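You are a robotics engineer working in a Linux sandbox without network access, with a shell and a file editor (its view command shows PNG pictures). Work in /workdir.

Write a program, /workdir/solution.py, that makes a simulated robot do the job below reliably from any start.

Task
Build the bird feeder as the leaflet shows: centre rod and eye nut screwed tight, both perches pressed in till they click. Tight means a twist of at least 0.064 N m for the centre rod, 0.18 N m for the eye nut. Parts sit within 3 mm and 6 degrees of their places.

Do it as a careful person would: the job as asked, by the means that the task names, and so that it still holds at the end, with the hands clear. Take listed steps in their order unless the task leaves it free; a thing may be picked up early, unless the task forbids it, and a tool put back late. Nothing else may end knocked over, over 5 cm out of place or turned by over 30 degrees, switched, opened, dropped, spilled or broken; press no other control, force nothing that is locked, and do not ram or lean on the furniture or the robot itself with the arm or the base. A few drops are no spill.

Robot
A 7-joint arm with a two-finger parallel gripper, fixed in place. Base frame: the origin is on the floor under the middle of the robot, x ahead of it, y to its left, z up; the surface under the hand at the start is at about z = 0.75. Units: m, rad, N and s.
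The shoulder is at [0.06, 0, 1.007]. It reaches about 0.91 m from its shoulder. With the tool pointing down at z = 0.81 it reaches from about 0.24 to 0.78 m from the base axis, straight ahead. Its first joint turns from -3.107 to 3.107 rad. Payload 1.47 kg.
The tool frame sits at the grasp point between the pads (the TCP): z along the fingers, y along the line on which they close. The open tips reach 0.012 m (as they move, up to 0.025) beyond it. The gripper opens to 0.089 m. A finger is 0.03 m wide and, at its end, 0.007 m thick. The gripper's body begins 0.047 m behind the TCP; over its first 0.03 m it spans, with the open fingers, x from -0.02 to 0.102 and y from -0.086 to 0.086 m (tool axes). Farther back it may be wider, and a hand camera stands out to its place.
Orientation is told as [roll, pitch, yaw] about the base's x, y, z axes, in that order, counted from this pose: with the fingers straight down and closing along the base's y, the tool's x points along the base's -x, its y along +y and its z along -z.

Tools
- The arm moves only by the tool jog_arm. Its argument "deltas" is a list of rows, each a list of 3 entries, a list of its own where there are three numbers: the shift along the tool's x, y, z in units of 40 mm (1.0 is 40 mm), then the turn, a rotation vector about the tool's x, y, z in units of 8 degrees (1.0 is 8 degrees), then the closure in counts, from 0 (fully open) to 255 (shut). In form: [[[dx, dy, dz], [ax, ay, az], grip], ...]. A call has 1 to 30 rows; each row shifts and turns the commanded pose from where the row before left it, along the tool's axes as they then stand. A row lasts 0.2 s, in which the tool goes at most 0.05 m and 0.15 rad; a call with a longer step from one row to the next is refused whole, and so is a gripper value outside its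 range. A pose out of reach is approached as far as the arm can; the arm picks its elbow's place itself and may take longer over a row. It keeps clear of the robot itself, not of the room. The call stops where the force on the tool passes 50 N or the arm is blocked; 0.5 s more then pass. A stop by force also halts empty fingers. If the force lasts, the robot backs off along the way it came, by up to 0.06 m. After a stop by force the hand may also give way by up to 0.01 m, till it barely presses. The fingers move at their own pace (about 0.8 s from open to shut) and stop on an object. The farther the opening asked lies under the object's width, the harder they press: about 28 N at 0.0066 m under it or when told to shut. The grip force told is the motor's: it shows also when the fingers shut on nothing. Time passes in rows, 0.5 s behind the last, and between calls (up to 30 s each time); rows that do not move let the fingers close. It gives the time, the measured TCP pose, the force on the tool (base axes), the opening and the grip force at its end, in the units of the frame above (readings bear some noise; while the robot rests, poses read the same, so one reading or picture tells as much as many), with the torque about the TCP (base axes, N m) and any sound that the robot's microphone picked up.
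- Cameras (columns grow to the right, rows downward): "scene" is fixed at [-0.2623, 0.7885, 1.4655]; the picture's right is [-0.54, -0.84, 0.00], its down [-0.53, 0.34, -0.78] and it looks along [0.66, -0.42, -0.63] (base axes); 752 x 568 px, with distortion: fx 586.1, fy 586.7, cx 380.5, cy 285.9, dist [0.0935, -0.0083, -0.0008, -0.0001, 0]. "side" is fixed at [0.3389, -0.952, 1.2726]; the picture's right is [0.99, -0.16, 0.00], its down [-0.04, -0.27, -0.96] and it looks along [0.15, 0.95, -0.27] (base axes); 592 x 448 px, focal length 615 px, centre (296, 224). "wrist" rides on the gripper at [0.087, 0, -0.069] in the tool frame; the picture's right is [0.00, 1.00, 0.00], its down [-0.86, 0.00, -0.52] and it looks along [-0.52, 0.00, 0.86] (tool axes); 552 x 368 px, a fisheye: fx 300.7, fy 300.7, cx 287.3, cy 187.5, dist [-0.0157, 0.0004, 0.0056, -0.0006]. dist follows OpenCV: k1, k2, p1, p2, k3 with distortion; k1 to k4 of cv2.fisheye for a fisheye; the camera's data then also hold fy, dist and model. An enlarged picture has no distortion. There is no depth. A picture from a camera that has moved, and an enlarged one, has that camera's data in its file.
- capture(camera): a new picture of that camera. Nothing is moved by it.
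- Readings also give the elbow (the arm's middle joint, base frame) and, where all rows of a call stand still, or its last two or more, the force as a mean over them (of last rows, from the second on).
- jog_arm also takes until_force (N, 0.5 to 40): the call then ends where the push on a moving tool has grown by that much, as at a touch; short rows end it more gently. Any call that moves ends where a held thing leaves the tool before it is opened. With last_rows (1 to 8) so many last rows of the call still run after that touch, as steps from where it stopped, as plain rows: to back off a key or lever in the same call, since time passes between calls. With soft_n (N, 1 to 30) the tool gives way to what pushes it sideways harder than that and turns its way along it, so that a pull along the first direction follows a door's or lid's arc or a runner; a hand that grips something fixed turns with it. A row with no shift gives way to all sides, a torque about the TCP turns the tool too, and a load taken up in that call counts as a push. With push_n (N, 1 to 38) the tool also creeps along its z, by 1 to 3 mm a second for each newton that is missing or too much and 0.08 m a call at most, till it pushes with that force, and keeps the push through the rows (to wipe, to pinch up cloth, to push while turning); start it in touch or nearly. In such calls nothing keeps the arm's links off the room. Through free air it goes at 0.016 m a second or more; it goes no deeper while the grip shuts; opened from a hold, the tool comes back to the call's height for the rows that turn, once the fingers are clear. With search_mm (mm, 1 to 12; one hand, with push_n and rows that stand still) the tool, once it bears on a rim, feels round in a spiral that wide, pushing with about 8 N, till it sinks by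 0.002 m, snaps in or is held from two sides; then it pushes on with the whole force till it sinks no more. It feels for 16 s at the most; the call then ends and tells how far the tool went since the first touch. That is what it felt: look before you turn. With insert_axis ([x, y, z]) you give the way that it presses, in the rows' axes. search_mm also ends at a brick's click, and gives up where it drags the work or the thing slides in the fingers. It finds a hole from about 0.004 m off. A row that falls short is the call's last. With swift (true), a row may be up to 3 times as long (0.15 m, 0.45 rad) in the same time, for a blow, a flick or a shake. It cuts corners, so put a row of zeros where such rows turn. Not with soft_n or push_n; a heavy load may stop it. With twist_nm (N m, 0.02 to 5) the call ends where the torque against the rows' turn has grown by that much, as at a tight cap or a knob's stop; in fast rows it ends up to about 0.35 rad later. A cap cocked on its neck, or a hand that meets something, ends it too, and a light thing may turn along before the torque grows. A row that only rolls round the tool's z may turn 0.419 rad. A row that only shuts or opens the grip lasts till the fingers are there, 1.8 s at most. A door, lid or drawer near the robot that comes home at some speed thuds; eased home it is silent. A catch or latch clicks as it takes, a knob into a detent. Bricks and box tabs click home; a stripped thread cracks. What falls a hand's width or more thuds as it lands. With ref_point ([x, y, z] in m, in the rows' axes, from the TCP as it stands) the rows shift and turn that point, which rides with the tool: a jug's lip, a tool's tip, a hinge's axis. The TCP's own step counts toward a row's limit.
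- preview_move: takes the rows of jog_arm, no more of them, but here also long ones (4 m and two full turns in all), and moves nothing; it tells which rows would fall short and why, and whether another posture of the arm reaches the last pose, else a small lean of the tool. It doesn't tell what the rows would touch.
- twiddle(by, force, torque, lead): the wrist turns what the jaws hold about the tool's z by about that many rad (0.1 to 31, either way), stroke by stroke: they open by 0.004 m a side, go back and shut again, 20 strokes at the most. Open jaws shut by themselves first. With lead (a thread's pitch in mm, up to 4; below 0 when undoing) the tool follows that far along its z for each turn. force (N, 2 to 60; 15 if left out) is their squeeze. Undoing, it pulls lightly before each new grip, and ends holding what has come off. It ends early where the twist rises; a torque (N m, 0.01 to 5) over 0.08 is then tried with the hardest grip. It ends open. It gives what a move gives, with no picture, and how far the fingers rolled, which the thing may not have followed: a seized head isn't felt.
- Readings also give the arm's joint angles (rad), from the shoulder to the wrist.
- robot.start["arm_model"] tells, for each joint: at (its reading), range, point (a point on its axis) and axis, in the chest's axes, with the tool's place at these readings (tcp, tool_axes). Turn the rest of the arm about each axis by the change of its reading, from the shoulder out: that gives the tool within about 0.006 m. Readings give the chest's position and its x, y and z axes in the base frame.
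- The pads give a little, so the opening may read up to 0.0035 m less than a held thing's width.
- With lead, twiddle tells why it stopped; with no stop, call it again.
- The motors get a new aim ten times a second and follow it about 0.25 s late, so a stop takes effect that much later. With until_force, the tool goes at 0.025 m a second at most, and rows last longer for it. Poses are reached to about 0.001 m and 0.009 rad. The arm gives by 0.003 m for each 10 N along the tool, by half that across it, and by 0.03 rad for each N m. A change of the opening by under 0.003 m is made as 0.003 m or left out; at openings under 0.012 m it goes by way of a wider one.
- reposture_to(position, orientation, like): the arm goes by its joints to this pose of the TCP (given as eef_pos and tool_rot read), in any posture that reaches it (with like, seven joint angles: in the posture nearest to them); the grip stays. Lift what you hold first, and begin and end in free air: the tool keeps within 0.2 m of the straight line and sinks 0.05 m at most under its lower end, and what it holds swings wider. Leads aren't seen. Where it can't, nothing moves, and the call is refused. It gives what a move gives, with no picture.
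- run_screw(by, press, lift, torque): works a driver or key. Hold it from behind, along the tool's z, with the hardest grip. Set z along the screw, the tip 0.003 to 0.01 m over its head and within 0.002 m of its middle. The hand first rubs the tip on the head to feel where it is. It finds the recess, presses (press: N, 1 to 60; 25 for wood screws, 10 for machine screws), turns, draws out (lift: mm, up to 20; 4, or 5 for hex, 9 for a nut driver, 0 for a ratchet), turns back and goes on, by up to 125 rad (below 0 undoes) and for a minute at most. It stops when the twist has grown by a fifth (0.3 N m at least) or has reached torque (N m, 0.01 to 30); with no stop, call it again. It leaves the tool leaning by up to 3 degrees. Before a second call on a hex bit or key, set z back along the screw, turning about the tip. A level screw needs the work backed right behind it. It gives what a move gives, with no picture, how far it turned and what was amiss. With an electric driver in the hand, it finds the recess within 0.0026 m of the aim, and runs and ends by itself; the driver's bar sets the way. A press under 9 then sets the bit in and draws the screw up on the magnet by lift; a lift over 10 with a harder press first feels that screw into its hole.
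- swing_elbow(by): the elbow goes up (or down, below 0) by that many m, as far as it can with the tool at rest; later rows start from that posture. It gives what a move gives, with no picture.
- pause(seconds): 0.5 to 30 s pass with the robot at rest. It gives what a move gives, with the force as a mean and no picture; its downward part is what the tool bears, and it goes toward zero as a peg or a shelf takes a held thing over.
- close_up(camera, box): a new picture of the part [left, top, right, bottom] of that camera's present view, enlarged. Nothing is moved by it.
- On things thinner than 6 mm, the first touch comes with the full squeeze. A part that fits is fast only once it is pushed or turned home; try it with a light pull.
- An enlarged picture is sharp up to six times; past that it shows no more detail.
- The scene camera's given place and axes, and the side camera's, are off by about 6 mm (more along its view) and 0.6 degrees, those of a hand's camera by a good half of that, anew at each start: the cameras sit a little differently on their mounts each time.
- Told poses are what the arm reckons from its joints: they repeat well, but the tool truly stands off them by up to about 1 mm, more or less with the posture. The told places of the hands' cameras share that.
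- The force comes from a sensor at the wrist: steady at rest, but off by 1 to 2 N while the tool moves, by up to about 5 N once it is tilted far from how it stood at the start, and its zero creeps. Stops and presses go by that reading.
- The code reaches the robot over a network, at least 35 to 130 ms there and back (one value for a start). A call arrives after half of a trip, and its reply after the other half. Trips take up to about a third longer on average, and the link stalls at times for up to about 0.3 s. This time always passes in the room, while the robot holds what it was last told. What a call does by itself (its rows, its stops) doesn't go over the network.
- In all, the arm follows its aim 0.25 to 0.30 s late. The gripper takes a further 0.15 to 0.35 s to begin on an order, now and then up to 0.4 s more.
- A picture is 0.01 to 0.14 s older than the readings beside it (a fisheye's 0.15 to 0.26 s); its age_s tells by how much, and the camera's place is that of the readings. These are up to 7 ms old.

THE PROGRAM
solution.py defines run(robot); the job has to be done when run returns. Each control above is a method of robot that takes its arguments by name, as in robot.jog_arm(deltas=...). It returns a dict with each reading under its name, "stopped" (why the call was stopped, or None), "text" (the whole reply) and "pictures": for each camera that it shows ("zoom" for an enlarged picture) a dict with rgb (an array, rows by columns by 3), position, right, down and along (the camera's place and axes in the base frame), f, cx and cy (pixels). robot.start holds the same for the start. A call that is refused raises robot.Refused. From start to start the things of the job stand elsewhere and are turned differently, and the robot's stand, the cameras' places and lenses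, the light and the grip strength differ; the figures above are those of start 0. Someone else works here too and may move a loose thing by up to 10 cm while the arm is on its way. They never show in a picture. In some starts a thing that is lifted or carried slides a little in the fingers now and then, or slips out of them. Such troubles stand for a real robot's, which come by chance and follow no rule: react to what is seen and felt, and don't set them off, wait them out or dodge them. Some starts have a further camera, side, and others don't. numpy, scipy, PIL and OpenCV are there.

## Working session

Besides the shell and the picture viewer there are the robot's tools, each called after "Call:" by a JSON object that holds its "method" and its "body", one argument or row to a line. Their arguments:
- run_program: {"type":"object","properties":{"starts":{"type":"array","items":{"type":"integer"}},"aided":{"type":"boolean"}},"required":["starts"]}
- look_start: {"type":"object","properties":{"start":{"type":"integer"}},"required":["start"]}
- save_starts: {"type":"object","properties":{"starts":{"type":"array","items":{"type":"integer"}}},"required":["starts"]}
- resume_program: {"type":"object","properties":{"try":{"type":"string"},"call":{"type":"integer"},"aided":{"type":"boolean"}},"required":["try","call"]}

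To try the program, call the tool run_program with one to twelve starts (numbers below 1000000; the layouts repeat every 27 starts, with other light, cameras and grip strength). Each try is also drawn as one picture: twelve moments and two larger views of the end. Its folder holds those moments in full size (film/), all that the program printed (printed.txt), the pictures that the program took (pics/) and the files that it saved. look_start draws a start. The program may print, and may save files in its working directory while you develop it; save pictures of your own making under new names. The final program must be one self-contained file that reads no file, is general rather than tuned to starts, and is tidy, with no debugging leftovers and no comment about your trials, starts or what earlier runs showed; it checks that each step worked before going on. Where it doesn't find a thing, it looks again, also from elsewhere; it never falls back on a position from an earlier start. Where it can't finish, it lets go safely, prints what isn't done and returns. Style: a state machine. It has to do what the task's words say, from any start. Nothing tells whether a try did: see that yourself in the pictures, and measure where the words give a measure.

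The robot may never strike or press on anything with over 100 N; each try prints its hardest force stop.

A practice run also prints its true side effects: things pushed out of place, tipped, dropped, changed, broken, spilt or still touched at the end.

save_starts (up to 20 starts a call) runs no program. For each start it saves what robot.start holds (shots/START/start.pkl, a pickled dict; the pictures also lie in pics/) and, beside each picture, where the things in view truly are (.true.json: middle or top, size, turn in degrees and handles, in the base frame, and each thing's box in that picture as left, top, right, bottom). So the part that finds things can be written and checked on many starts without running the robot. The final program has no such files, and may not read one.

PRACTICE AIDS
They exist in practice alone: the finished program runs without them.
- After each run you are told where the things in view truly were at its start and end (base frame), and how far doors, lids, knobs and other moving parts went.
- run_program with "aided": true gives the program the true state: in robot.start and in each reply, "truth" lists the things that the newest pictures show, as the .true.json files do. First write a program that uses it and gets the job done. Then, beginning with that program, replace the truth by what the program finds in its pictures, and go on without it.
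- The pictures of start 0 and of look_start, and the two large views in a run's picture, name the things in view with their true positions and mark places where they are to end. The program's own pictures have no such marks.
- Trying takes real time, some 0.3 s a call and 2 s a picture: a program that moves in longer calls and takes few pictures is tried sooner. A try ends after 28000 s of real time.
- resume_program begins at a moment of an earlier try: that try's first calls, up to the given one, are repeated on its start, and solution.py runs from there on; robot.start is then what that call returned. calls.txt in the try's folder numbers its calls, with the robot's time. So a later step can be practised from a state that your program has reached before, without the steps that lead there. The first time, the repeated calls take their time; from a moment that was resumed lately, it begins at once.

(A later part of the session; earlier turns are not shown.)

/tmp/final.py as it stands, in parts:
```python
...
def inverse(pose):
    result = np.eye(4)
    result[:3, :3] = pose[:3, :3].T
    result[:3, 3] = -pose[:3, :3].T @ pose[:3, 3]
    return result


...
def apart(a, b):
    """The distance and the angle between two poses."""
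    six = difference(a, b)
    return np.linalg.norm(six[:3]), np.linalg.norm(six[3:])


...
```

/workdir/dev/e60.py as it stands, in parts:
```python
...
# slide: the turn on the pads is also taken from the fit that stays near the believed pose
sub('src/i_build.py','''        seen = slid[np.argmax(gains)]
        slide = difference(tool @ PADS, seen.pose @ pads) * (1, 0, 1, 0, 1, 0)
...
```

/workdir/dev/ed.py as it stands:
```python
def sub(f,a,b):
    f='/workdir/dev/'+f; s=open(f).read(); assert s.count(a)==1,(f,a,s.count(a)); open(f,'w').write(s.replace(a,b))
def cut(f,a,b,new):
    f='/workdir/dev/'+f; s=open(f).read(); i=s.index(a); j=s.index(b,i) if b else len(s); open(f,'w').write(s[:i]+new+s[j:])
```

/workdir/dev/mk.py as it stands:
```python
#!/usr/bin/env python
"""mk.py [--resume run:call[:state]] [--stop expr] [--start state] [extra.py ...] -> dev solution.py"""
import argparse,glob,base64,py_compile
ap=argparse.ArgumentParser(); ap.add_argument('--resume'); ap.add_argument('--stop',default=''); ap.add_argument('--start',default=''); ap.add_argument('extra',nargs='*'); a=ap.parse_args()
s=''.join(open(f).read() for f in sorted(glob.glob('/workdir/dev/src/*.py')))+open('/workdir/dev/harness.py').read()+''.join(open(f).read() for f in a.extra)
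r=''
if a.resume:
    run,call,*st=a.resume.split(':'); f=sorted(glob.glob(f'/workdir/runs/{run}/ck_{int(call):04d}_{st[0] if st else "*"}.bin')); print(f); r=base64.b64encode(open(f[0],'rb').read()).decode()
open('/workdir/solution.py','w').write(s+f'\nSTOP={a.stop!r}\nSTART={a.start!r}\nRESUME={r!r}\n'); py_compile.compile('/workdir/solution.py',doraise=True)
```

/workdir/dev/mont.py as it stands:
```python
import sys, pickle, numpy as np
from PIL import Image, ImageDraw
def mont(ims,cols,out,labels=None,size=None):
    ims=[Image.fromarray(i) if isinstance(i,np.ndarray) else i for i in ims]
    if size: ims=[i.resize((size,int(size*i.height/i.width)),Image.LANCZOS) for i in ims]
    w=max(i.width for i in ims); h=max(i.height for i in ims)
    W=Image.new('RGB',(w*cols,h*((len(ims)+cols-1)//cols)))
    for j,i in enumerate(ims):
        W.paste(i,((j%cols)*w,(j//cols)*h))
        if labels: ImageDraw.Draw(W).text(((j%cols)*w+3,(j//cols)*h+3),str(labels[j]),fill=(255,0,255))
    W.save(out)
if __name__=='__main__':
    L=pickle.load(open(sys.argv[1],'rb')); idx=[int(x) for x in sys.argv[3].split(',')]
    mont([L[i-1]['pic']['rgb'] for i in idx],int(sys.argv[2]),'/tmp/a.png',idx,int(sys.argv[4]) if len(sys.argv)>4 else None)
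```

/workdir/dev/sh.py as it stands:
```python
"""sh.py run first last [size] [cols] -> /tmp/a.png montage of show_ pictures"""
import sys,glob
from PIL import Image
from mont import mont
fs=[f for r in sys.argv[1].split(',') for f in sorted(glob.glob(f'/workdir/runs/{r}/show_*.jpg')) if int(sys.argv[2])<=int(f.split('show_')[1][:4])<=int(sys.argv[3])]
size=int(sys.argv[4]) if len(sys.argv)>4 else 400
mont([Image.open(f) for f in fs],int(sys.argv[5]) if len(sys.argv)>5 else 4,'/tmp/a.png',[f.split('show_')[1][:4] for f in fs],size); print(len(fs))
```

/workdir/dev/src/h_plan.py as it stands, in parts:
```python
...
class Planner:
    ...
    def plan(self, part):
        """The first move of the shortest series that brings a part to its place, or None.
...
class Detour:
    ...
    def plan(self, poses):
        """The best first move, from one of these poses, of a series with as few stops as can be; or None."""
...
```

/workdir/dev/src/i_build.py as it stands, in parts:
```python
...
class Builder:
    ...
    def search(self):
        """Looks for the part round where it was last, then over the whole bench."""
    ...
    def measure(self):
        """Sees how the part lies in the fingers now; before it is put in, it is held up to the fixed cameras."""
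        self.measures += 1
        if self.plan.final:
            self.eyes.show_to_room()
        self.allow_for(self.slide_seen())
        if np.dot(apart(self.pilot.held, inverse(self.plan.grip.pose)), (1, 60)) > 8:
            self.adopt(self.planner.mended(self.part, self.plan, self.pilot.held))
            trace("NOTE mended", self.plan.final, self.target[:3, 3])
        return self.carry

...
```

```bash
cd /workdir/dev && sed -n 392,440p /workdir/runs/034_start2711/trace.txt | cut -c1-200; sed -n 540,560p /workdir/runs/034_start2714/trace.txt | cut -c1-220; grep -h "twist" /workdir/runs/03[234]*/trace.txt | grep -v stroke | awk 'length>40' | cut -c1-150
```

```text
    SETBACK it slipped out of the fingers
    [829] t=1294 recover eye nut
    [831] t=1298 search eye nut
    find eye nut [259.63 448.93 769.34] 722.09 1.24 0.86
    [843] t=1316 locate eye nut
    close [(410, 1.26, 0.72), (389, 1.2, 0.72), (380, 1.23, 0.76)]
    moved [-0.07  1.04  0.1   0.    0.18  0.  ] 
    [849] t=1332 take eye nut
    plan 11.54 False True 32.80 [ 0.   0.  30.3] [ 0.   -0.71 -0.71] 0.00 [ 0.    0.98 -0.22] [0. 0. 1.]
    hover 0.78 [-0.27  0.32 -0.59  0.03  0.01  0.01]
    gap 32.80 [ 1.61 -0.06  0.44] [-0.26  0.22 -0.48 -0.21 -0.06  0.03] None
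    [856] t=1352 lift eye nut
    in hand 0.86 0.86 97.05 [-0.   -0.02 -0.34 -0.01 -0.11 -0.33 -0.37 -0.36] [-1.59 -0.    0.95  0.   -0.46  0.  ] 
    [861] t=1354 carry eye nut
    SETBACK a pose is out of reach
    [861] t=1354 recover eye nut
    [862] t=1357 measure eye nut
    in hand 0.84 0.85 178.29 [ 0.   -0.15 -0.5  -0.07 -0.25 -0.38 -0.41 -0.47] [-0.63 -0.    0.4   0.   -0.18 -0.  ] 
    [869] t=1366 carry eye nut
    SETBACK a pose is out of reach
    [869] t=1366 recover eye nut
    [870] t=1368 measure eye nut
    in hand 0.84 0.84 178.33 [ 0.   -0.17 -0.51 -0.06 -0.2  -0.38 -0.41 -0.47] [-0.61  0.    0.52  0.    0.06 -0.  ] 
    [875] t=1370 carry eye nut
    SETBACK a pose is out of reach
    [875] t=1370 recover eye nut
    [876] t=1372 carry eye nut
    heard: thud
    SETBACK it slipped out of the fingers
    [878] t=1378 recover eye nut
    [880] t=1382 search eye nut
    find eye nut [257.8  440.56 769.43] 705.48 1.23 0.85
    [891] t=1399 locate eye nut
    close [(410, 1.26, 0.79), (408, 1.25, 0.79), (377, 1.25, 0.67)]
    moved [-0.85  0.1  -0.02  1.09  1.09 -4.74] 
    [897] t=1414 take eye nut
    plan 12.85 False True 32.80 [ 0.   0.  30.3] [ 0.   -0.71 -0.71] 0.00 [ 0.    0.98 -0.22] [0. 0. 1.]
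    hover 0.79 [-0.27  0.56 -0.52 -0.01 -0.04 -1.09]
    gap 32.80 [ 1.38 -0.58  0.35] [-1.78 -0.44  0.09  0.07  0.16  0.26] None
    [904] t=1434 lift eye nut
    in hand 0.78 0.78 109.84 [ 0.   -0.03 -0.28 -0.04 -0.08 -0.28 -0.27 -0.34] [-1.19 -0.    0.52 -0.   -0.51  0.  ] 
    [909] t=1437 carry eye nut
    [913] t=1450 line_up eye nut
    in hand 0.58 0.58 168.22 [-0.01 -0.16 -0.24 -0.04 -0.08 -0.15 -0.08 -0.16] [-0.56 -0.   -1.5   0.    3.83 -0.  ] 
    [917] t=1451 set_down eye nut
    set 4.88 [ 0.16 -0.    4.88 -0.11  0.18 -0.33] [ 1. -1.  0.] 32.80 stopped in row 15: t
    [920] t=1458 locate eye nut
    close [(290, 0.87, 0.82), (257, 0.77, 0.82), (235, 0.78, 0.67)]
    moved [  1.15   0.26   1.31  -0.02   0.3  178.37] 
    [1247] t=2130 line_up eye nut
    floor 0.94 144.00 [-0.01  0.39 -0.29  0.   -0.01 -0.07]
    in hand 0.88 0.86 61.88 [-0.07 -0.45 -0.44] [ 0.37 -0.    0.47 -0.   -1.06 -0.  ] 
    [1252] t=2131 lower eye nut
    down 0.39 [ 0.2   0.31  0.39 -0.    0.19 -0.08] [-1.4 -0.3  3.9] 6.00 
    [1253] t=2134 centre_grip eye nut
    [1253] t=2134 screw eye nut
    stroke 1 1.461 [-0.07, 0.17, 0.03] -2.21 [-1.03 -0.01 -2.21  0.1   0.32 17.16] [-2.7  2.1  0.8] 6.00 
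    stroke 2 1.457 [0.0, -0.03, 0.04] -2.41 [-1.02 -0.19 -2.41 -0.04  0.41 17.62] [-2.2  2.8  0.6] 6.00 
    stroke 12 0.969 [-0.07, -0.02, -0.04] -7.71 [-0.78 -0.55 -7.71 -0.    0.18 46.4 ] [-1.3  0.6  0.7] 6.00 stopped in row 14: t
    [1304] t=2259 tighten eye nut
    NOTE not tight yet -0.02 [(8, 6), (7, 6), (10, 6), (9, 6), (13, 11), (14, 10), (15, 11), (13, 10), (14, 12), (16, 16), (16, 13), (17, 15), (17, 15), (21, 20), (21, 20), (13, 8), (13, 8), (14, 8), (15, 9), (16, 11), (
    [1368] t=2320 screw eye nut
    stroke 13 0.831 [-0.09, 0.0, -0.17] -6.61 [-0.8  -0.67 -6.61  0.05  0.33 54.31] [-1.4  0.6  0.5] 6.00 stopped in row 2: th
    [1369] t=2321 tighten eye nut
    twist -0.02 [(25, 14), (25, 16), (29, 18), (34, 19), (32, 23), (58, 56)]
    [1381] t=2332 release eye nut
    [1384] t=2336 check eye nut
    floor 0.96 156.94 [ 0.29 -0.2  -0.02  0.    0.01 -0.13]
    check 3 0.82 299.92 [-0.42 -0.77 -0.49 -0.25  0.15  1.21] 
    [1393] t=2347 choose eye nut
    twist 0.00 [(10, 7), (10, 6), (14, 12)]
    twist 0.01 [(9, 5), (9, 5), (10, 6), (10, 6), (12, 7), (13, 7), (14, 8), (12, 7), (15, 10), (18, 11), (16, 9), (18, 11), (18, 12), (19, 12), (23, 
    twist -0.00 [(5, 1), (11, 9), (12, 9), (15, 13)]
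    twist -0.00 [(13, 9), (14, 11), (15, 13), (17, 13), (18, 15), (21, 17), (21, 17), (23, 21), (25, 21), (25, 23), (27, 24)]
    twist 0.00 [(9, 5), (11, 8), (16, 14)]
    twist 0.02 [(7, 8), (12, 9), (14, 9), (16, 12), (16, 13), (16, 15), (15, 15), (20, 17), (23, 18), (23, 21), (25, 23), (28, 27)]
    twist 0.04 [(11, 8), (12, 12), (13, 12), (15, 15), (16, 14), (18, 16), (20, 18), (20, 18), (22, 20), (23, 21), (26, 23), (26, 24)]
    twist -0.01 [(13, 11), (14, 12), (9, 12), (18, 13), (19, 14), (18, 15), (21, 17), (21, 21), (21, 21), (26, 20), (26, 21), (25, 21), (26, 22), (29,
    twist -0.02 [(6, 4), (7, 6), (10, 9), (8, 9), (12, 10), (15, 13), (16, 13), (15, 15), (19, 17), (21, 20), (22, 23), (25, 22), (25, 23), (26, 23), 
    twist -0.02 [(7, 4), (8, 4), (6, 5), (10, 5), (10, 7), (15, 12)]
    twist -0.01 [(10, 5), (12, 6), (18, 8), (13, 7), (14, 8), (16, 9), (22, 11), (18, 10), (17, 12), (24, 15), (26, 16), (25, 22), (25, 17), (26, 17),
    twist 0.01 [(7, 4), (10, 6), (12, 9), (14, 13)]
    twist -0.00 [(9, 5), (10, 7), (11, 8), (13, 11), (17, 14), (14, 13), (18, 14), (18, 16), (21, 19), (21, 19), (23, 24)]
    twist -0.02 [(10, 9), (14, 9), (12, 11), (17, 12), (18, 12), (16, 14), (20, 16), (19, 18), (24, 16), (24, 21), (26, 23), (21, 21), (27, 24)]
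    twist 0.01 [(8, 6), (8, 5), (11, 8), (12, 9), (13, 11)]
    twist -0.01 [(8, 5), (11, 7), (13, 10), (12, 10), (17, 13), (15, 12), (18, 16), (21, 15), (22, 19), (24, 20), (24, 21), (24, 22), (28, 25)]
    twist -0.01 [(8, 8), (4, 3), (8, 5), (11, 5), (12, 10)]
    twist 0.02 [(11, 6), (11, 8), (17, 14), (17, 16), (22, 16), (21, 18), (21, 18), (22, 20), (25, 21), (25, 21), (27, 22), (29, 25)]
    twist 0.01 [(8, 6), (9, 2), (8, 7), (8, 8), (13, 10), (8, 8), (13, 10), (17, 11), (15, 14), (19, 16), (20, 18), (18, 18), (23, 19), (19, 10), (17,
    twist -0.00 [(7, 5), (6, 3), (9, 6), (9, 7), (13, 10)]
    twist 0.02 [(6, 5), (8, 7), (8, 7), (9, 8), (13, 9), (11, 15), (17, 14), (19, 9), (19, 16), (21, 19), (21, 18), (24, 21), (25, 19), (27, 22), (28,
    twist 0.01 [(8, 5), (9, 5), (11, 7), (17, 14)]
    twist -0.01 [(6, 5), (12, 6), (12, 9), (7, 12), (11, 10), (12, 14), (18, 16), (19, 17), (17, 18), (23, 19), (24, 21), (27, 26)]
    twist 0.01 [(9, 7), (11, 8), (14, 10)]
    twist -0.01 [(7, 4), (11, 6), (13, 7), (11, 5), (16, 8), (6, 4), (12, 7), (17, 8), (16, 9), (17, 9), (18, 10), (18, 10), (19, 12), (19, 12), (21, 
    twist -0.02 [(25, 14), (25, 16), (29, 18), (34, 19), (32, 23), (58, 56)]
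    twist -0.00 [(7, 5), (8, 5), (6, 6), (11, 9), (10, 8), (16, 14)]
    twist -0.03 [(5, 4), (6, 8), (11, 8), (7, 8), (11, 10), (18, 13), (18, 14), (19, 17), (20, 18), (22, 19), (23, 21), (26, 22), (27, 24)]
    twist 0.00 [(6, 4), (9, 7), (11, 7), (16, 13)]
    twist 0.01 [(7, 8), (12, 10), (15, 8), (17, 13), (16, 14), (17, 17), (21, 17), (23, 19), (25, 20), (24, 20), (25, 20), (24, 21), (27, 22), (27, 23
    twist -0.00 [(8, 4), (11, 8), (10, 7), (15, 14)]
    twist -0.02 [(7, 5), (9, 5), (8, 5), (9, 6), (11, 6), (9, 7), (9, 6), (9, 7), (10, 7), (11, 7), (16, 9), (14, 10), (12, 8), (14, 9), (12, 10), (13
    twist 0.02 [(9, 6), (12, 7), (11, 8), (13, 10), (17, 12), (17, 9), (18, 14), (20, 15), (21, 17), (26, 23), (26, 23), (17, 10), (19, 11), (20, 11),
```

```bash
cd /workdir/dev && sed -n 551p /workdir/runs/034_start2714/trace.txt; python3 - <<'E'
import re
for l in open('/workdir/runs/034_start2714/replies.txt'):
    n=int(l.split()[0])
    if 1302<=n<=1384 and (n<1308 or n>1326 and n<1345 or n>1360):
        g=lambda k:(re.search(k+r': ([^|]*)',l) or [0,''])[1].strip()
        print(n,g('eef_pos'),g('tool_rot'),g('wrist_force'),g('moment'),g('finger_gap'),g('joint angles')[-8:],g('heard'))
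E
grep -h "NOTE not tight" /workdir/runs/03*/trace.txt | wc -l; grep -l "NOTE not tight" /workdir/runs/03*/trace.txt; grep -c "crack" /workdir/runs/03*/replies.txt | grep -v ":0"
```

```text
    NOTE not tight yet -0.02 [(8, 6), (7, 6), (10, 6), (9, 6), (13, 11), (14, 10), (15, 11), (13, 10), (14, 12), (16, 16), (16, 13), (17, 15), (17, 15), (21, 20), (21, 20), (13, 8), (13, 8), (14, 8), (15, 9), (16, 11), (20, 11), (17, 10), (18, 11), (20, 13), (21, 13), (22, 14), (27, 17), (25, 16), (26, 18), (28, 19)]
1302 [0.3688, 0.4219, 0.9441] [0.002, -0.002, -0.466] [0.2, 0.6, 0.6] [-0.08, 0.02, 0.0] 0.0439  -1.642] 
1303 [0.3689, 0.4223, 0.9437] [0.002, -0.002, -0.466] [0.4, 1.2, 0.7] [-0.05, 0.01, -0.02] 0.006  -1.641] 
1304 [0.3672, 0.4228, 0.9434] [0.0, 0.0, -3.117] [-1.3, 0.6, 0.7] [-0.07, -0.02, -0.04] 0.006 , 0.969] 
1305 [0.3673, 0.423, 0.9434] [0.0, 0.0, 3.069] [-0.4, 1.1, 0.6] [-0.11, 0.02, 0.09] 0.006 , 1.065] 
1306 [0.3673, 0.423, 0.9434] [0.0, 0.0, 3.069] [-0.1, 0.8, 0.7] [-0.09, 0.01, 0.07] 0.006 , 1.065] 
1307 [0.3673, 0.4231, 0.9434] [0.0, 0.002, 2.971] [-0.1, 0.8, 0.6] [-0.06, 0.01, 0.08] 0.006 , 1.162] 
1327 [0.3677, 0.4235, 0.9432] [0.0, -0.003, 1.976] [0.3, 1.0, 0.7] [-0.06, -0.01, 0.18] 0.006 5, 2.14] 
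1328 [0.3677, 0.4235, 0.9432] [0.0, -0.003, 1.976] [0.3, 0.8, 0.7] [0.09, 0.05, 0.16] 0.006 5, 2.14] 
1329 [0.3678, 0.4235, 0.9432] [0.0, -0.004, 1.878] [0.4, 1.2, 0.5] [-0.07, 0.04, 0.18] 0.006 , 2.234] 
1330 [0.3678, 0.4235, 0.9432] [-0.002, -0.004, 1.878] [0.5, 1.0, 0.5] [-0.09, 0.02, 0.16] 0.006 , 2.236] 
1331 [0.3678, 0.4235, 0.9432] [-0.002, -0.005, 1.778] [0.9, 3.2, 0.6] [-0.08, 0.02, 0.22] 0.006 , 2.334] 
1332 [0.3678, 0.4235, 0.9432] [-0.002, -0.005, 1.777] [0.9, 3.2, 0.6] [-0.08, 0.02, 0.21] 0.006 , 2.335] 
1333 [0.3678, 0.4234, 0.9432] [-0.002, -0.005, 1.675] [2.2, 3.9, 0.5] [-0.11, -0.03, 0.22] 0.006 , 2.435] 
1334 [0.3678, 0.4234, 0.9432] [-0.002, -0.005, 1.675] [2.1, 3.7, 0.7] [0.04, -0.02, 0.21] 0.006 , 2.435] 
1335 [0.3674, 0.423, 0.943] [-0.002, -0.002, 1.669] [0.1, 0.5, 0.6] [-0.08, 0.01, 0.02] 0.0439 , 2.443] 
1336 [0.367, 0.4233, 0.9445] [0.001, 0.002, -1.469] [-0.1, 0.5, 0.7] [-0.07, -0.03, 0.0] 0.0439  -0.651] 
1337 [0.3694, 0.4211, 0.9441] [0.0, 0.0, -1.48] [0.0, 0.6, 0.6] [-0.09, -0.01, 0.01] 0.0439  -0.646] 
1338 [0.3682, 0.4213, 0.9447] [0.0, 0.0, -1.477] [-2.3, 0.3, 0.9] [-0.11, 0.07, 0.08] 0.006  -0.649] 
1339 [0.3682, 0.4215, 0.9447] [-0.002, 0.0, -1.576] [-3.2, -0.4, 1.1] [-0.06, -0.03, 0.15] 0.006  -0.552] 
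1340 [0.3682, 0.4215, 0.9447] [-0.002, 0.0, -1.578] [-3.2, -0.5, 1.1] [-0.05, 0.0, 0.1] 0.006 , -0.55] 
1341 [0.3681, 0.4216, 0.9447] [-0.002, -0.001, -1.676] [-3.7, -0.5, 1.0] [-0.05, -0.03, 0.15] 0.006  -0.454] 
1342 [0.3682, 0.4216, 0.9447] [-0.002, -0.001, -1.677] [-3.8, -0.4, 1.1] [-0.07, -0.02, 0.1] 0.006 , -0.45] 
1343 [0.368, 0.4216, 0.9447] [-0.001, -0.002, -1.772] [-2.9, 1.4, 0.4] [-0.06, -0.02, 0.16] 0.006 , -0.36] 
1344 [0.368, 0.4215, 0.9447] [-0.001, -0.002, -1.773] [-2.9, 1.3, 0.4] [-0.02, -0.01, 0.1] 0.006  -0.358] 
1361 [0.3674, 0.4225, 0.9445] [-0.002, -0.002, -2.669] [-4.1, 0.7, 0.6] [-0.04, -0.01, 0.29] 0.006 , 0.524] 
1362 [0.3675, 0.4225, 0.9445] [-0.002, -0.002, -2.672] [-4.2, 0.9, 0.5] [-0.07, 0.0, 0.19] 0.006 , 0.527] 
1363 [0.3674, 0.4226, 0.9445] [-0.002, -0.002, -2.77] [-4.2, 1.2, 0.7] [-0.05, -0.01, 0.27] 0.006 , 0.625] 
1364 [0.3674, 0.4227, 0.9445] [-0.002, -0.002, -2.773] [-4.2, 1.3, 0.7] [-0.06, 0.02, 0.18] 0.006 , 0.627] 
1365 [0.3674, 0.4227, 0.9445] [-0.004, -0.002, -2.863] [-3.2, 3.3, 0.4] [-0.09, 0.02, 0.28] 0.006 , 0.714] 
1366 [0.3674, 0.4227, 0.9445] [-0.004, -0.002, -2.864] [-3.2, 3.3, 0.4] [-0.08, 0.05, 0.2] 0.006 , 0.717] 
1367 [0.3674, 0.4228, 0.9445] [-0.003, -0.002, -2.965] [-3.0, 3.4, 0.4] [-0.09, 0.01, 0.3] 0.006 , 0.815] 
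1368 [0.3674, 0.4228, 0.9445] [-0.004, -0.002, -2.969] [-3.0, 3.5, 0.5] [-0.1, 0.03, 0.21] 0.006 , 0.819] 
1369 [0.3672, 0.4227, 0.9445] [-0.002, -0.002, -2.979] [-1.4, 0.6, 0.5] [-0.09, 0.0, -0.17] 0.006 , 0.831] 
1370 [0.3672, 0.4229, 0.9445] [-0.002, -0.002, -3.065] [-0.4, 0.7, 0.6] [-0.07, 0.0, 0.27] 0.006 , 0.916] 
1371 [0.3672, 0.4229, 0.9445] [-0.002, -0.002, -3.066] [-0.1, 0.9, 0.6] [-0.08, -0.03, 0.16] 0.006 2, 0.92] 
1372 [0.3672, 0.423, 0.9445] [-0.002, -0.002, 3.119] [0.2, 0.6, 0.6] [-0.04, 0.02, 0.27] 0.006 , 1.014] 
1373 [0.3672, 0.423, 0.9445] [-0.002, -0.002, 3.117] [0.3, 0.7, 0.5] [-0.05, 0.02, 0.18] 0.006 , 1.018] 
1374 [0.3671, 0.4232, 0.9445] [0.0, -0.002, 3.023] [0.8, 0.4, 0.7] [-0.07, 0.05, 0.31] 0.006 2, 1.11] 
1375 [0.3671, 0.4232, 0.9445] [0.0, -0.002, 3.019] [0.5, 0.5, 0.6] [-0.06, 0.05, 0.2] 0.006 , 1.114] 
1376 [0.3671, 0.4233, 0.9445] [-0.002, -0.001, 2.923] [1.0, 2.5, 0.4] [-0.08, 0.01, 0.36] 0.006 , 1.208] 
1377 [0.3671, 0.4233, 0.9445] [-0.002, -0.002, 2.918] [0.9, 2.9, 0.4] [-0.05, 0.05, 0.21] 0.006 , 1.211] 
1378 [0.3672, 0.4234, 0.9445] [-0.002, -0.003, 2.824] [1.1, 3.3, 0.3] [-0.07, 0.06, 0.34] 0.006 , 1.306] 
1379 [0.3672, 0.4234, 0.9445] [-0.002, -0.004, 2.82] [1.0, 3.5, 0.4] [-0.08, 0.05, 0.25] 0.006 , 1.307] 
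1380 [0.3672, 0.4235, 0.9445] [-0.003, -0.004, 2.732] [0.9, 3.3, 0.4] [-0.07, -0.02, 0.6] 0.0065 , 1.395] 
1381 [0.3672, 0.4235, 0.9445] [-0.003, -0.004, 2.732] [0.8, 3.2, 0.4] [-0.05, -0.04, 0.58] 0.0065 , 1.395] 
1382 [0.3674, 0.4223, 0.9445] [-0.004, -0.003, 2.714] [0.3, 0.5, 0.5] [-0.07, 0.03, 0.01] 0.01 7, 1.41] 
1383 [0.3673, 0.4223, 0.9749] [-0.004, -0.003, 2.714] [0.2, 0.6, 0.1] [-0.09, 0.02, 0.01] 0.01 , 1.403] 
1384 [0.3685, 0.4222, 0.9738] [-0.004, -0.003, 2.705] [0.1, 0.6, 0.3] [-0.1, 0.0, 0.0] 0.01 , 1.412] 
6
/workdir/runs/032_start2706/trace.txt
/workdir/runs/032_start2722/trace.txt
/workdir/runs/032_start2723/trace.txt
/workdir/runs/032_start2725/trace.txt
/workdir/runs/034_start2714/trace.txt
```

```bash
cd /workdir/dev && cat > e61.py <<'E'
from ed import *
sub('src/i_build.py','''        if np.dot(apart(self.pilot.held, inverse(self.plan.grip.pose)), (1, 60)) > 8:
''','''        if np.dot(apart(self.pilot.held, inverse(self.plan.grip.pose)), (1, 60)) > 8 * (self.plan.final or not self.misses):
''')
sub('src/i_build.py','''        if np.dot(apart(self.pilot.held, inverse(self.plan.grip.pose)), (1, 60)) > 8 * (self.plan.final or not self.misses):
''','''        slid = np.dot(apart(self.pilot.held, inverse(self.plan.grip.pose)), (1, 60)) > 8
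        if slid or self.misses and not self.plan.final:
''')
E
PYTHONPATH=. python3 e61.py; awk '/first trough/{f=1} f{print}' /workdir/runs/034_start2720/trace.txt | grep "\[[0-9]*\] t=\|SETBACK\|plan" | head -40 | cut -c1-150; grep -n "check second pane" /workdir/runs/034_start2718/trace.txt /workdir/runs/034_start2719/trace.txt; head -3 /workdir/runs/034_start2719/calls.txt; sed -n '646,650p' /workdir/runs/034_start2719/calls.txt | cut -c1-100
./mk.py --resume 034_start2719:648:check --stop 'part=="first trough board"'
```

```text
    [421] t=695 locate first trough board
    [428] t=713 take first trough board
    plan 2.11 True False 6 [70.    0.   15.47] [-0.34  0.   -0.94] 0.00 [ 0. -0.  1.] [ 0. -0.  1.]
    [436] t=728 lift first trough board
    [440] t=731 carry first trough board
    [444] t=739 line_up first trough board
    [448] t=740 measure first trough board
    [453] t=747 carry first trough board
    SETBACK it slipped out of the fingers
    [454] t=753 recover first trough board
    [456] t=756 search first trough board
    [469] t=781 locate first trough board
    [479] t=804 take first trough board
    plan 15.06 False True 28 [44  0 14] [-0.5   0.87  0.  ] 0.00 [ 0.16 -0.99 -0.06] [ 0.98 -0.17 -0.  ]
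    [488] t=829 lift first trough board
    [492] t=832 carry first trough board
    [495] t=840 line_up first trough board
    [498] t=841 set_down first trough board
    [501] t=849 locate first trough board
    SETBACK it has moved
    [511] t=870 recover first trough board
    [513] t=877 locate first trough board
    [523] t=895 take first trough board
    plan 12.28 False True 28 [22.   2.4 14. ] [-0.5  -0.87  0.  ] 0.00 [ 0.24  0.97 -0.03] [0.98 0.17 0.  ]
    [530] t=911 lift first trough board
    [534] t=914 carry first trough board
    [539] t=927 line_up first trough board
    [542] t=928 measure first trough board
    [547] t=935 carry first trough board
    [550] t=942 line_up first trough board
    [553] t=944 measure first trough board
    [558] t=951 carry first trough board
    [561] t=958 line_up first trough board
    [564] t=959 set_down first trough board
    [568] t=969 locate first trough board
    SETBACK it has moved
    [578] t=991 recover first trough board
    [580] t=998 locate first trough board
    [592] t=1018 take first trough board
    plan 12.90 False True 28 [ 0.   2.4 14. ] [-0.71 -0.71  0.  ] 0.00 [ 0.24  0.97 -0.03] [0.98 0.17 0.  ]
/workdir/runs/034_start2718/trace.txt:148:    [357] t=572 check second pane
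/workdir/runs/034_start2719/trace.txt:162:    [391] t=619 check second pane
/workdir/runs/034_start2719/trace.txt:184:    [439] t=691 check second pane
/workdir/runs/034_start2719/trace.txt:209:    [500] t=784 check second pane
/workdir/runs/034_start2719/trace.txt:246:    [589] t=900 check second pane
/workdir/runs/034_start2719/trace.txt:270:    [648] t=992 check second pane
1 2.8 s jog_arm
2 3.6 s jog_arm
3 3.7 s close_up
646 988.4 s jog_arm
647 990.1 s jog_arm
648 991.8 s jog_arm
649 994.8 s jog_arm
650 995.6 s jog_arm
['/workdir/runs/034_start2719/ck_0648_check.bin']
```

Call:
{"method": "resume_program", "body": {
  "try": "034_start2719",
  "call": 648
}}

```text
start 2719: the program ran to its end; ended at 2380 s after 856 calls; force stops 0; side effects: none; picture: runs/035_start2719/film.png
truly, at the start (base frame, m): seed wedge middle [0.051, 0.512, 0.78], turned 149.0 degrees; gable wall middle [0.159, 0.548, 0.82], turned -45.0 degrees; clear pane middle [0.253, 0.585, 0.796], turned -45.0 degrees; trough board middle [0.52, 0.011, 0.78], turned -45.0 degrees; seed cup middle [0.217, 0.31, 0.778], turned 55.0 degrees; gable wall middle [0.216, 0.491, 0.82], turned 135.0 degrees; clear pane middle [0.281, 0.614, 0.796], turned -45.0 degrees; trough board middle [0.548, 0.039, 0.78], turned -45.0 degrees; seed cup middle [0.327, 0.165, 0.778], turned -21.0 degrees; feeder roof middle [0.741, 0.164, 0.788], turned -71.0 degrees; centre rod middle [0.205, 0.368, 0.835], turned -45.0 degrees; perch middle [0.59, 0.067, 0.775], turned -45.0 degrees; perch middle [0.616, 0.093, 0.775], turned -45.0 degrees; eye nut middle [0.423, 0.511, 0.768], turned 151.0 degrees; feeder floor middle [0.403, 0.318, 0.778], turned -45.0 degrees; feeder project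 board middle [0.4, 0.315, 0.764], turned -45.0 degrees
truly, at the end (base frame, m): seed wedge middle [0.402, 0.318, 0.786], turned -46.0 degrees; gable wall middle [0.36, 0.362, 0.823], turned -46.0 degrees; clear pane middle [0.426, 0.342, 0.818], turned -45.0 degrees; trough board middle [0.52, 0.011, 0.78], turned -45.0 degrees; seed cup middle [0.217, 0.31, 0.778], turned 55.0 degrees; gable wall middle [0.444, 0.275, 0.823], turned 134.0 degrees; clear pane middle [0.377, 0.295, 0.817], turned 134.0 degrees; trough board middle [0.548, 0.039, 0.78], turned -45.0 degrees; seed cup middle [0.327, 0.165, 0.778], turned -21.0 degrees; feeder roof middle [0.747, 0.166, 0.785], turned -69.0 degrees; centre rod middle [0.403, 0.318, 0.842], turned -46.0 degrees; perch middle [0.59, 0.067, 0.775], turned -45.0 degrees; perch middle [0.616, 0.093, 0.775], turned -45.0 degrees; eye nut middle [0.423, 0.511, 0.768], turned 151.0 degrees; feeder floor middle [0.403, 0.318, 0.778], turned -46.0 degrees; feeder project board middle [0.4, 0.315, 0.764], turned -45.0 degrees
Second pane: it does not sit in its place.
Second pane: it does not sit in its place.
Second pane: it does not sit in its place.
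Second pane: it does not go in.
Second pane: it does not go in.
Second pane: it does not sit in its place.
Second pane: it does not sit in its place.
Second pane: it does not sit in its place.
Second pane: it does not sit in its place.
Second pane: it does not sit in its place.
Second pane: it does not sit in its place.
Second pane: it does not sit in its place.
Second pane: given up.
Not done: second pane, first trough board, second trough board, first seed cup, second seed cup, first perch, second perch, roof, eye nut.
```

```bash
cd /workdir/dev && grep -v "floor \|carry\|line_up\|release\|recover\|gap \|hover\|take \|lift " /workdir/runs/035_start2719/trace.txt | cut -c1-130 | head -90; python3 sh.py 035_start2719 648 720 520 4
```

```text
    [648] t=992 check second pane
    check 3 0.91 239.00 [-0.   -1.08  1.43  0.2   0.02  0.01] 
    walls [6.3, 0.0]
    [654] t=996 right_wall second pane
    NOTE righted [-0.21  0.2  -0.28 -0.07 -0.2   0.09] [ 1.2 -2.2  0.8] None
    [661] t=1019 check second pane
    check 3 0.44 255.00 [-0.   -1.09 -4.21 -1.37  0.17 -1.68] 
    check 4 0.42 391.00 [-0.   -0.82 -4.17 -0.79 -0.13 -1.91] 
    check 5 0.58 558.00 [-0.   -0.59 -2.86 -0.25  2.68 -1.24] 
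    check 6 0.65 634.00 [-0.02 -0.17 -5.21 -0.32  6.09 -0.54] 
    SETBACK it does not sit in its place
    [683] t=1065 locate second pane
    seen at 0.78 0.96 [-0.38  0.06 -0.79  0.17  2.67 -0.38]
    moved [-0.38  0.08 -0.97  0.23  2.67  0.46] 
    plan 1.61 True False 3 [22  0 50] [-0.21  0.   -0.98] 0.00 [-0.15 -0.    0.99] [ 0. -0.  1.]
    in hand 0.90 0.90 141.93 [ 0.    0.   -0.34] [-0.   -0.    0.   -0.   -0.13  0.  ] 
    in hand 0.89 0.89 245.89 [ 0.    0.   -0.34] [ 0.   -0.    0.   -0.   -0.17  0.  ] 
    [708] t=1093 slide_in second pane
    down 0.02 [ 0.29  0.29  0.02 -0.11 -0.11 -0.07] [-0.3 -1.5  4.4] 2.70 
    [720] t=1110 check second pane
    check 3 0.89 235.00 [ 0.   -1.46  1.73  0.1  -0.08 -0.03] 
    walls [5.9, 7.6]
    [728] t=1116 right_wall second pane
    NOTE righted [ 0.94  0.11 -0.3   0.23 -0.03 -0.07] [-1.6  1.3  0.6] None
    [735] t=1134 check second pane
    check 3 0.92 249.00 [ 0.   -0.64  0.7  -0.21 -1.62 -0.11] 
    walls [5.9, 2.8]
    [742] t=1143 right_wall second pane
    NOTE righted [-0.67  0.28  0.47 -0.06 -0.03  0.2 ] [ 1.8 -2.3  0.6] None
    [749] t=1167 check second pane
    check 3 0.43 251.00 [ 0.   -0.34 -4.1   0.25 -0.25  0.97] 
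    check 4 0.38 390.00 [ 0.   -0.13 -4.57  0.   -1.65  0.32] 
    check 5 0.53 554.00 [-0.   -0.55 -2.18  0.01 -1.62  1.32] 
    check 6 0.51 626.00 [-0.   -0.56 -2.15  0.01 -1.69  1.3 ] 
    SETBACK it does not sit in its place
    [772] t=1214 locate second pane
    seen at 0.67 0.71 [-0.94 -0.06 -1.38  0.17  1.81 -0.23]
    moved [-0.94  1.05 -1.46  0.26  1.81 -2.48] 
    plan 0.90 True False 3 [28  0 40] [ 0.  0. -1.] 0.00 [-0.  0.  1.] [ 0. -0.  1.]
    in hand 0.54 0.91 123.97 [ 0.38  0.28 -0.05] [-4.75  0.   -0.6   0.    8.82  0.  ] 
    in hand 0.60 0.90 239.92 [ 0.32  0.32 -0.1 ] [-5.32  0.   -0.87  0.    8.68 -0.  ] 
    [797] t=1241 measure second pane
    in hand 0.39 0.89 325.70 [0.46 0.46 0.02] [-5.54 -0.   -1.22 -0.    8.65  0.  ] 
    NOTE mended True [  0.01 -33.99  32.08]
    in hand 0.68 0.88 238.92 [ 0.2   0.2  -0.17] [-0.51  0.    1.54  0.    3.27  0.  ] 
    [810] t=1254 measure second pane
    in hand 0.88 0.88 305.51 [ 0.    0.   -0.44] [-0.    0.    0.   -0.    3.13  0.  ] 
    NOTE mended True [ -0.16 -34.16  31.99]
    in hand 0.88 0.88 232.92 [ 0.    0.   -0.37] [-0.    0.    0.    0.    0.19 -0.  ] 
    [823] t=1266 slide_in second pane
    down 0.68 [ 0.46 -0.09  0.68 -0.11  0.1  -0.3 ] [-0.5 -0.4  0.7] 2.70 stopped in row 15: t
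    [835] t=1282 check second pane
    check 3 0.93 236.00 [-0.   -0.28 -0.21 -0.31  0.37 -0.07] 
    walls [6.6, 0.0]
    [842] t=1297 right_wall second pane
    NOTE righted [-0.49 -0.12 -0.02  0.34 -0.07  0.06] [ 0.8 -2.3  0.5] None
    [849] t=1320 check second pane
    check 3 0.91 252.00 [-0.   -1.15  1.07  0.17  0.95 -0.22] 
    walls [3.4, 0.0]
    [856] t=1334 right_wall second pane
    NOTE righted [-1.25 -0.1   0.34  0.05  0.05 -0.09] [ 1.5 -1.9  0.1] None
    [863] t=1358 check second pane
    check 3 0.45 257.00 [-0.   -0.69 -4.54 -0.15  2.27 -1.42] 
    check 4 0.36 387.00 [ 0.   -0.94 -2.12 -1.65  0.27 -0.09] 
    check 5 0.55 560.00 [ 0.   -0.75 -2.21 -0.14  2.37 -1.38] 
    walls [5.3, 0.0]
    SETBACK it does not sit in its place
    [882] t=1399 locate second pane
    seen at 0.70 0.75 [-0.57 -0.26 -3.69  0.24  1.07 -0.15]
    moved [-0.56  0.68 -3.69  0.27  1.07  1.89] 
    plan 1.08 True False 3 [28  0 40] [ 0.  0. -1.] 0.00 [-0.06  0.    1.  ] [ 0. -0.  1.]
    in hand 0.64 0.92 118.97 [ 0.24  0.24 -0.27] [ 2.97  0.    4.02 -0.   -5.23  0.  ] 
    in hand 0.69 0.92 238.92 [ 0.22  0.21 -0.19] [ 2.46  0.    3.45  0.   -5.29 -0.  ] 
    [910] t=1437 measure second pane
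    in hand 0.56 0.90 319.69 [ 0.34  0.34 -0.06] [ 2.64  0.    3.16 -0.   -5.42  0.  ] 
    NOTE mended True [  0.12 -33.88  32.01]
    in hand 0.91 0.91 238.92 [ 0.   -0.   -0.34] [-0.    0.    0.   -0.    0.07  0.  ] 
    [923] t=1450 slide_in second pane
    down 9.96 [-0.83  0.19  9.96 -0.25  0.17 -0.09] [-0.9 -0.5  0.4] 2.70 stopped in row 14: t
    SETBACK it does not go in
    [934] t=1467 measure second pane
    in hand 0.90 0.90 318.67 [ 0.    0.   -0.44] [ 0.    0.    0.   -0.   -0.01 -0.  ] 
    NOTE mended True [  0.2  -33.96  31.84]
    in hand 0.91 0.91 238.92 [-0.   -0.   -0.33] [-0.    0.    0.   -0.    0.13 -0.  ] 
    [948] t=1480 slide_in second pane
    down 9.92 [-0.69  0.9   9.92  0.34  0.11 -0.13] [-0.5 -0.6  0.2] 2.70 stopped in row 14: t
    SETBACK it does not go in
    [959] t=1496 measure second pane
    in hand 0.89 0.89 317.65 [ 0.    0.   -0.41] [-0.    0.    0.   -0.    0.07 -0.  ] 
    NOTE mended True [  0.16 -33.81  31.96]
6
```

```bash
cd /workdir/dev && cat > pc.py <<'E'
"""pc.py run size cols call call ... -> montage of the program's pictures by dev call number"""
from core import *
from PIL import Image
run=sys.argv[1]; d=f'/workdir/runs/{run}'
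calls=[int(l.split()[0]) for l in open(d+'/replies.txt') if l.split()[1] in ('close_up','capture')]
fs=sorted((f for f in glob.glob(d+'/pics/*.png') if not os.path.basename(f).startswith('000')),key=lambda f:int(os.path.basename(f).split('_')[0]))
pm=dict(zip(calls[::-1],fs[::-1]))
cs=[c for a in sys.argv[4:] for c in (range(int(a.split('-')[0]),int(a.split('-')[-1])+1)) if c in pm]
mont([Image.open(pm[c]) for c in cs],int(sys.argv[3]),'/tmp/a.png',[str(c) for c in cs],int(sys.argv[2])); print(len(calls),len(fs),cs)
E
python3 pc.py 035_start2719 640 3 651 653 654 662-680
```

```text
259 259 [651, 653, 654, 665, 666, 667, 668, 675, 678]
```

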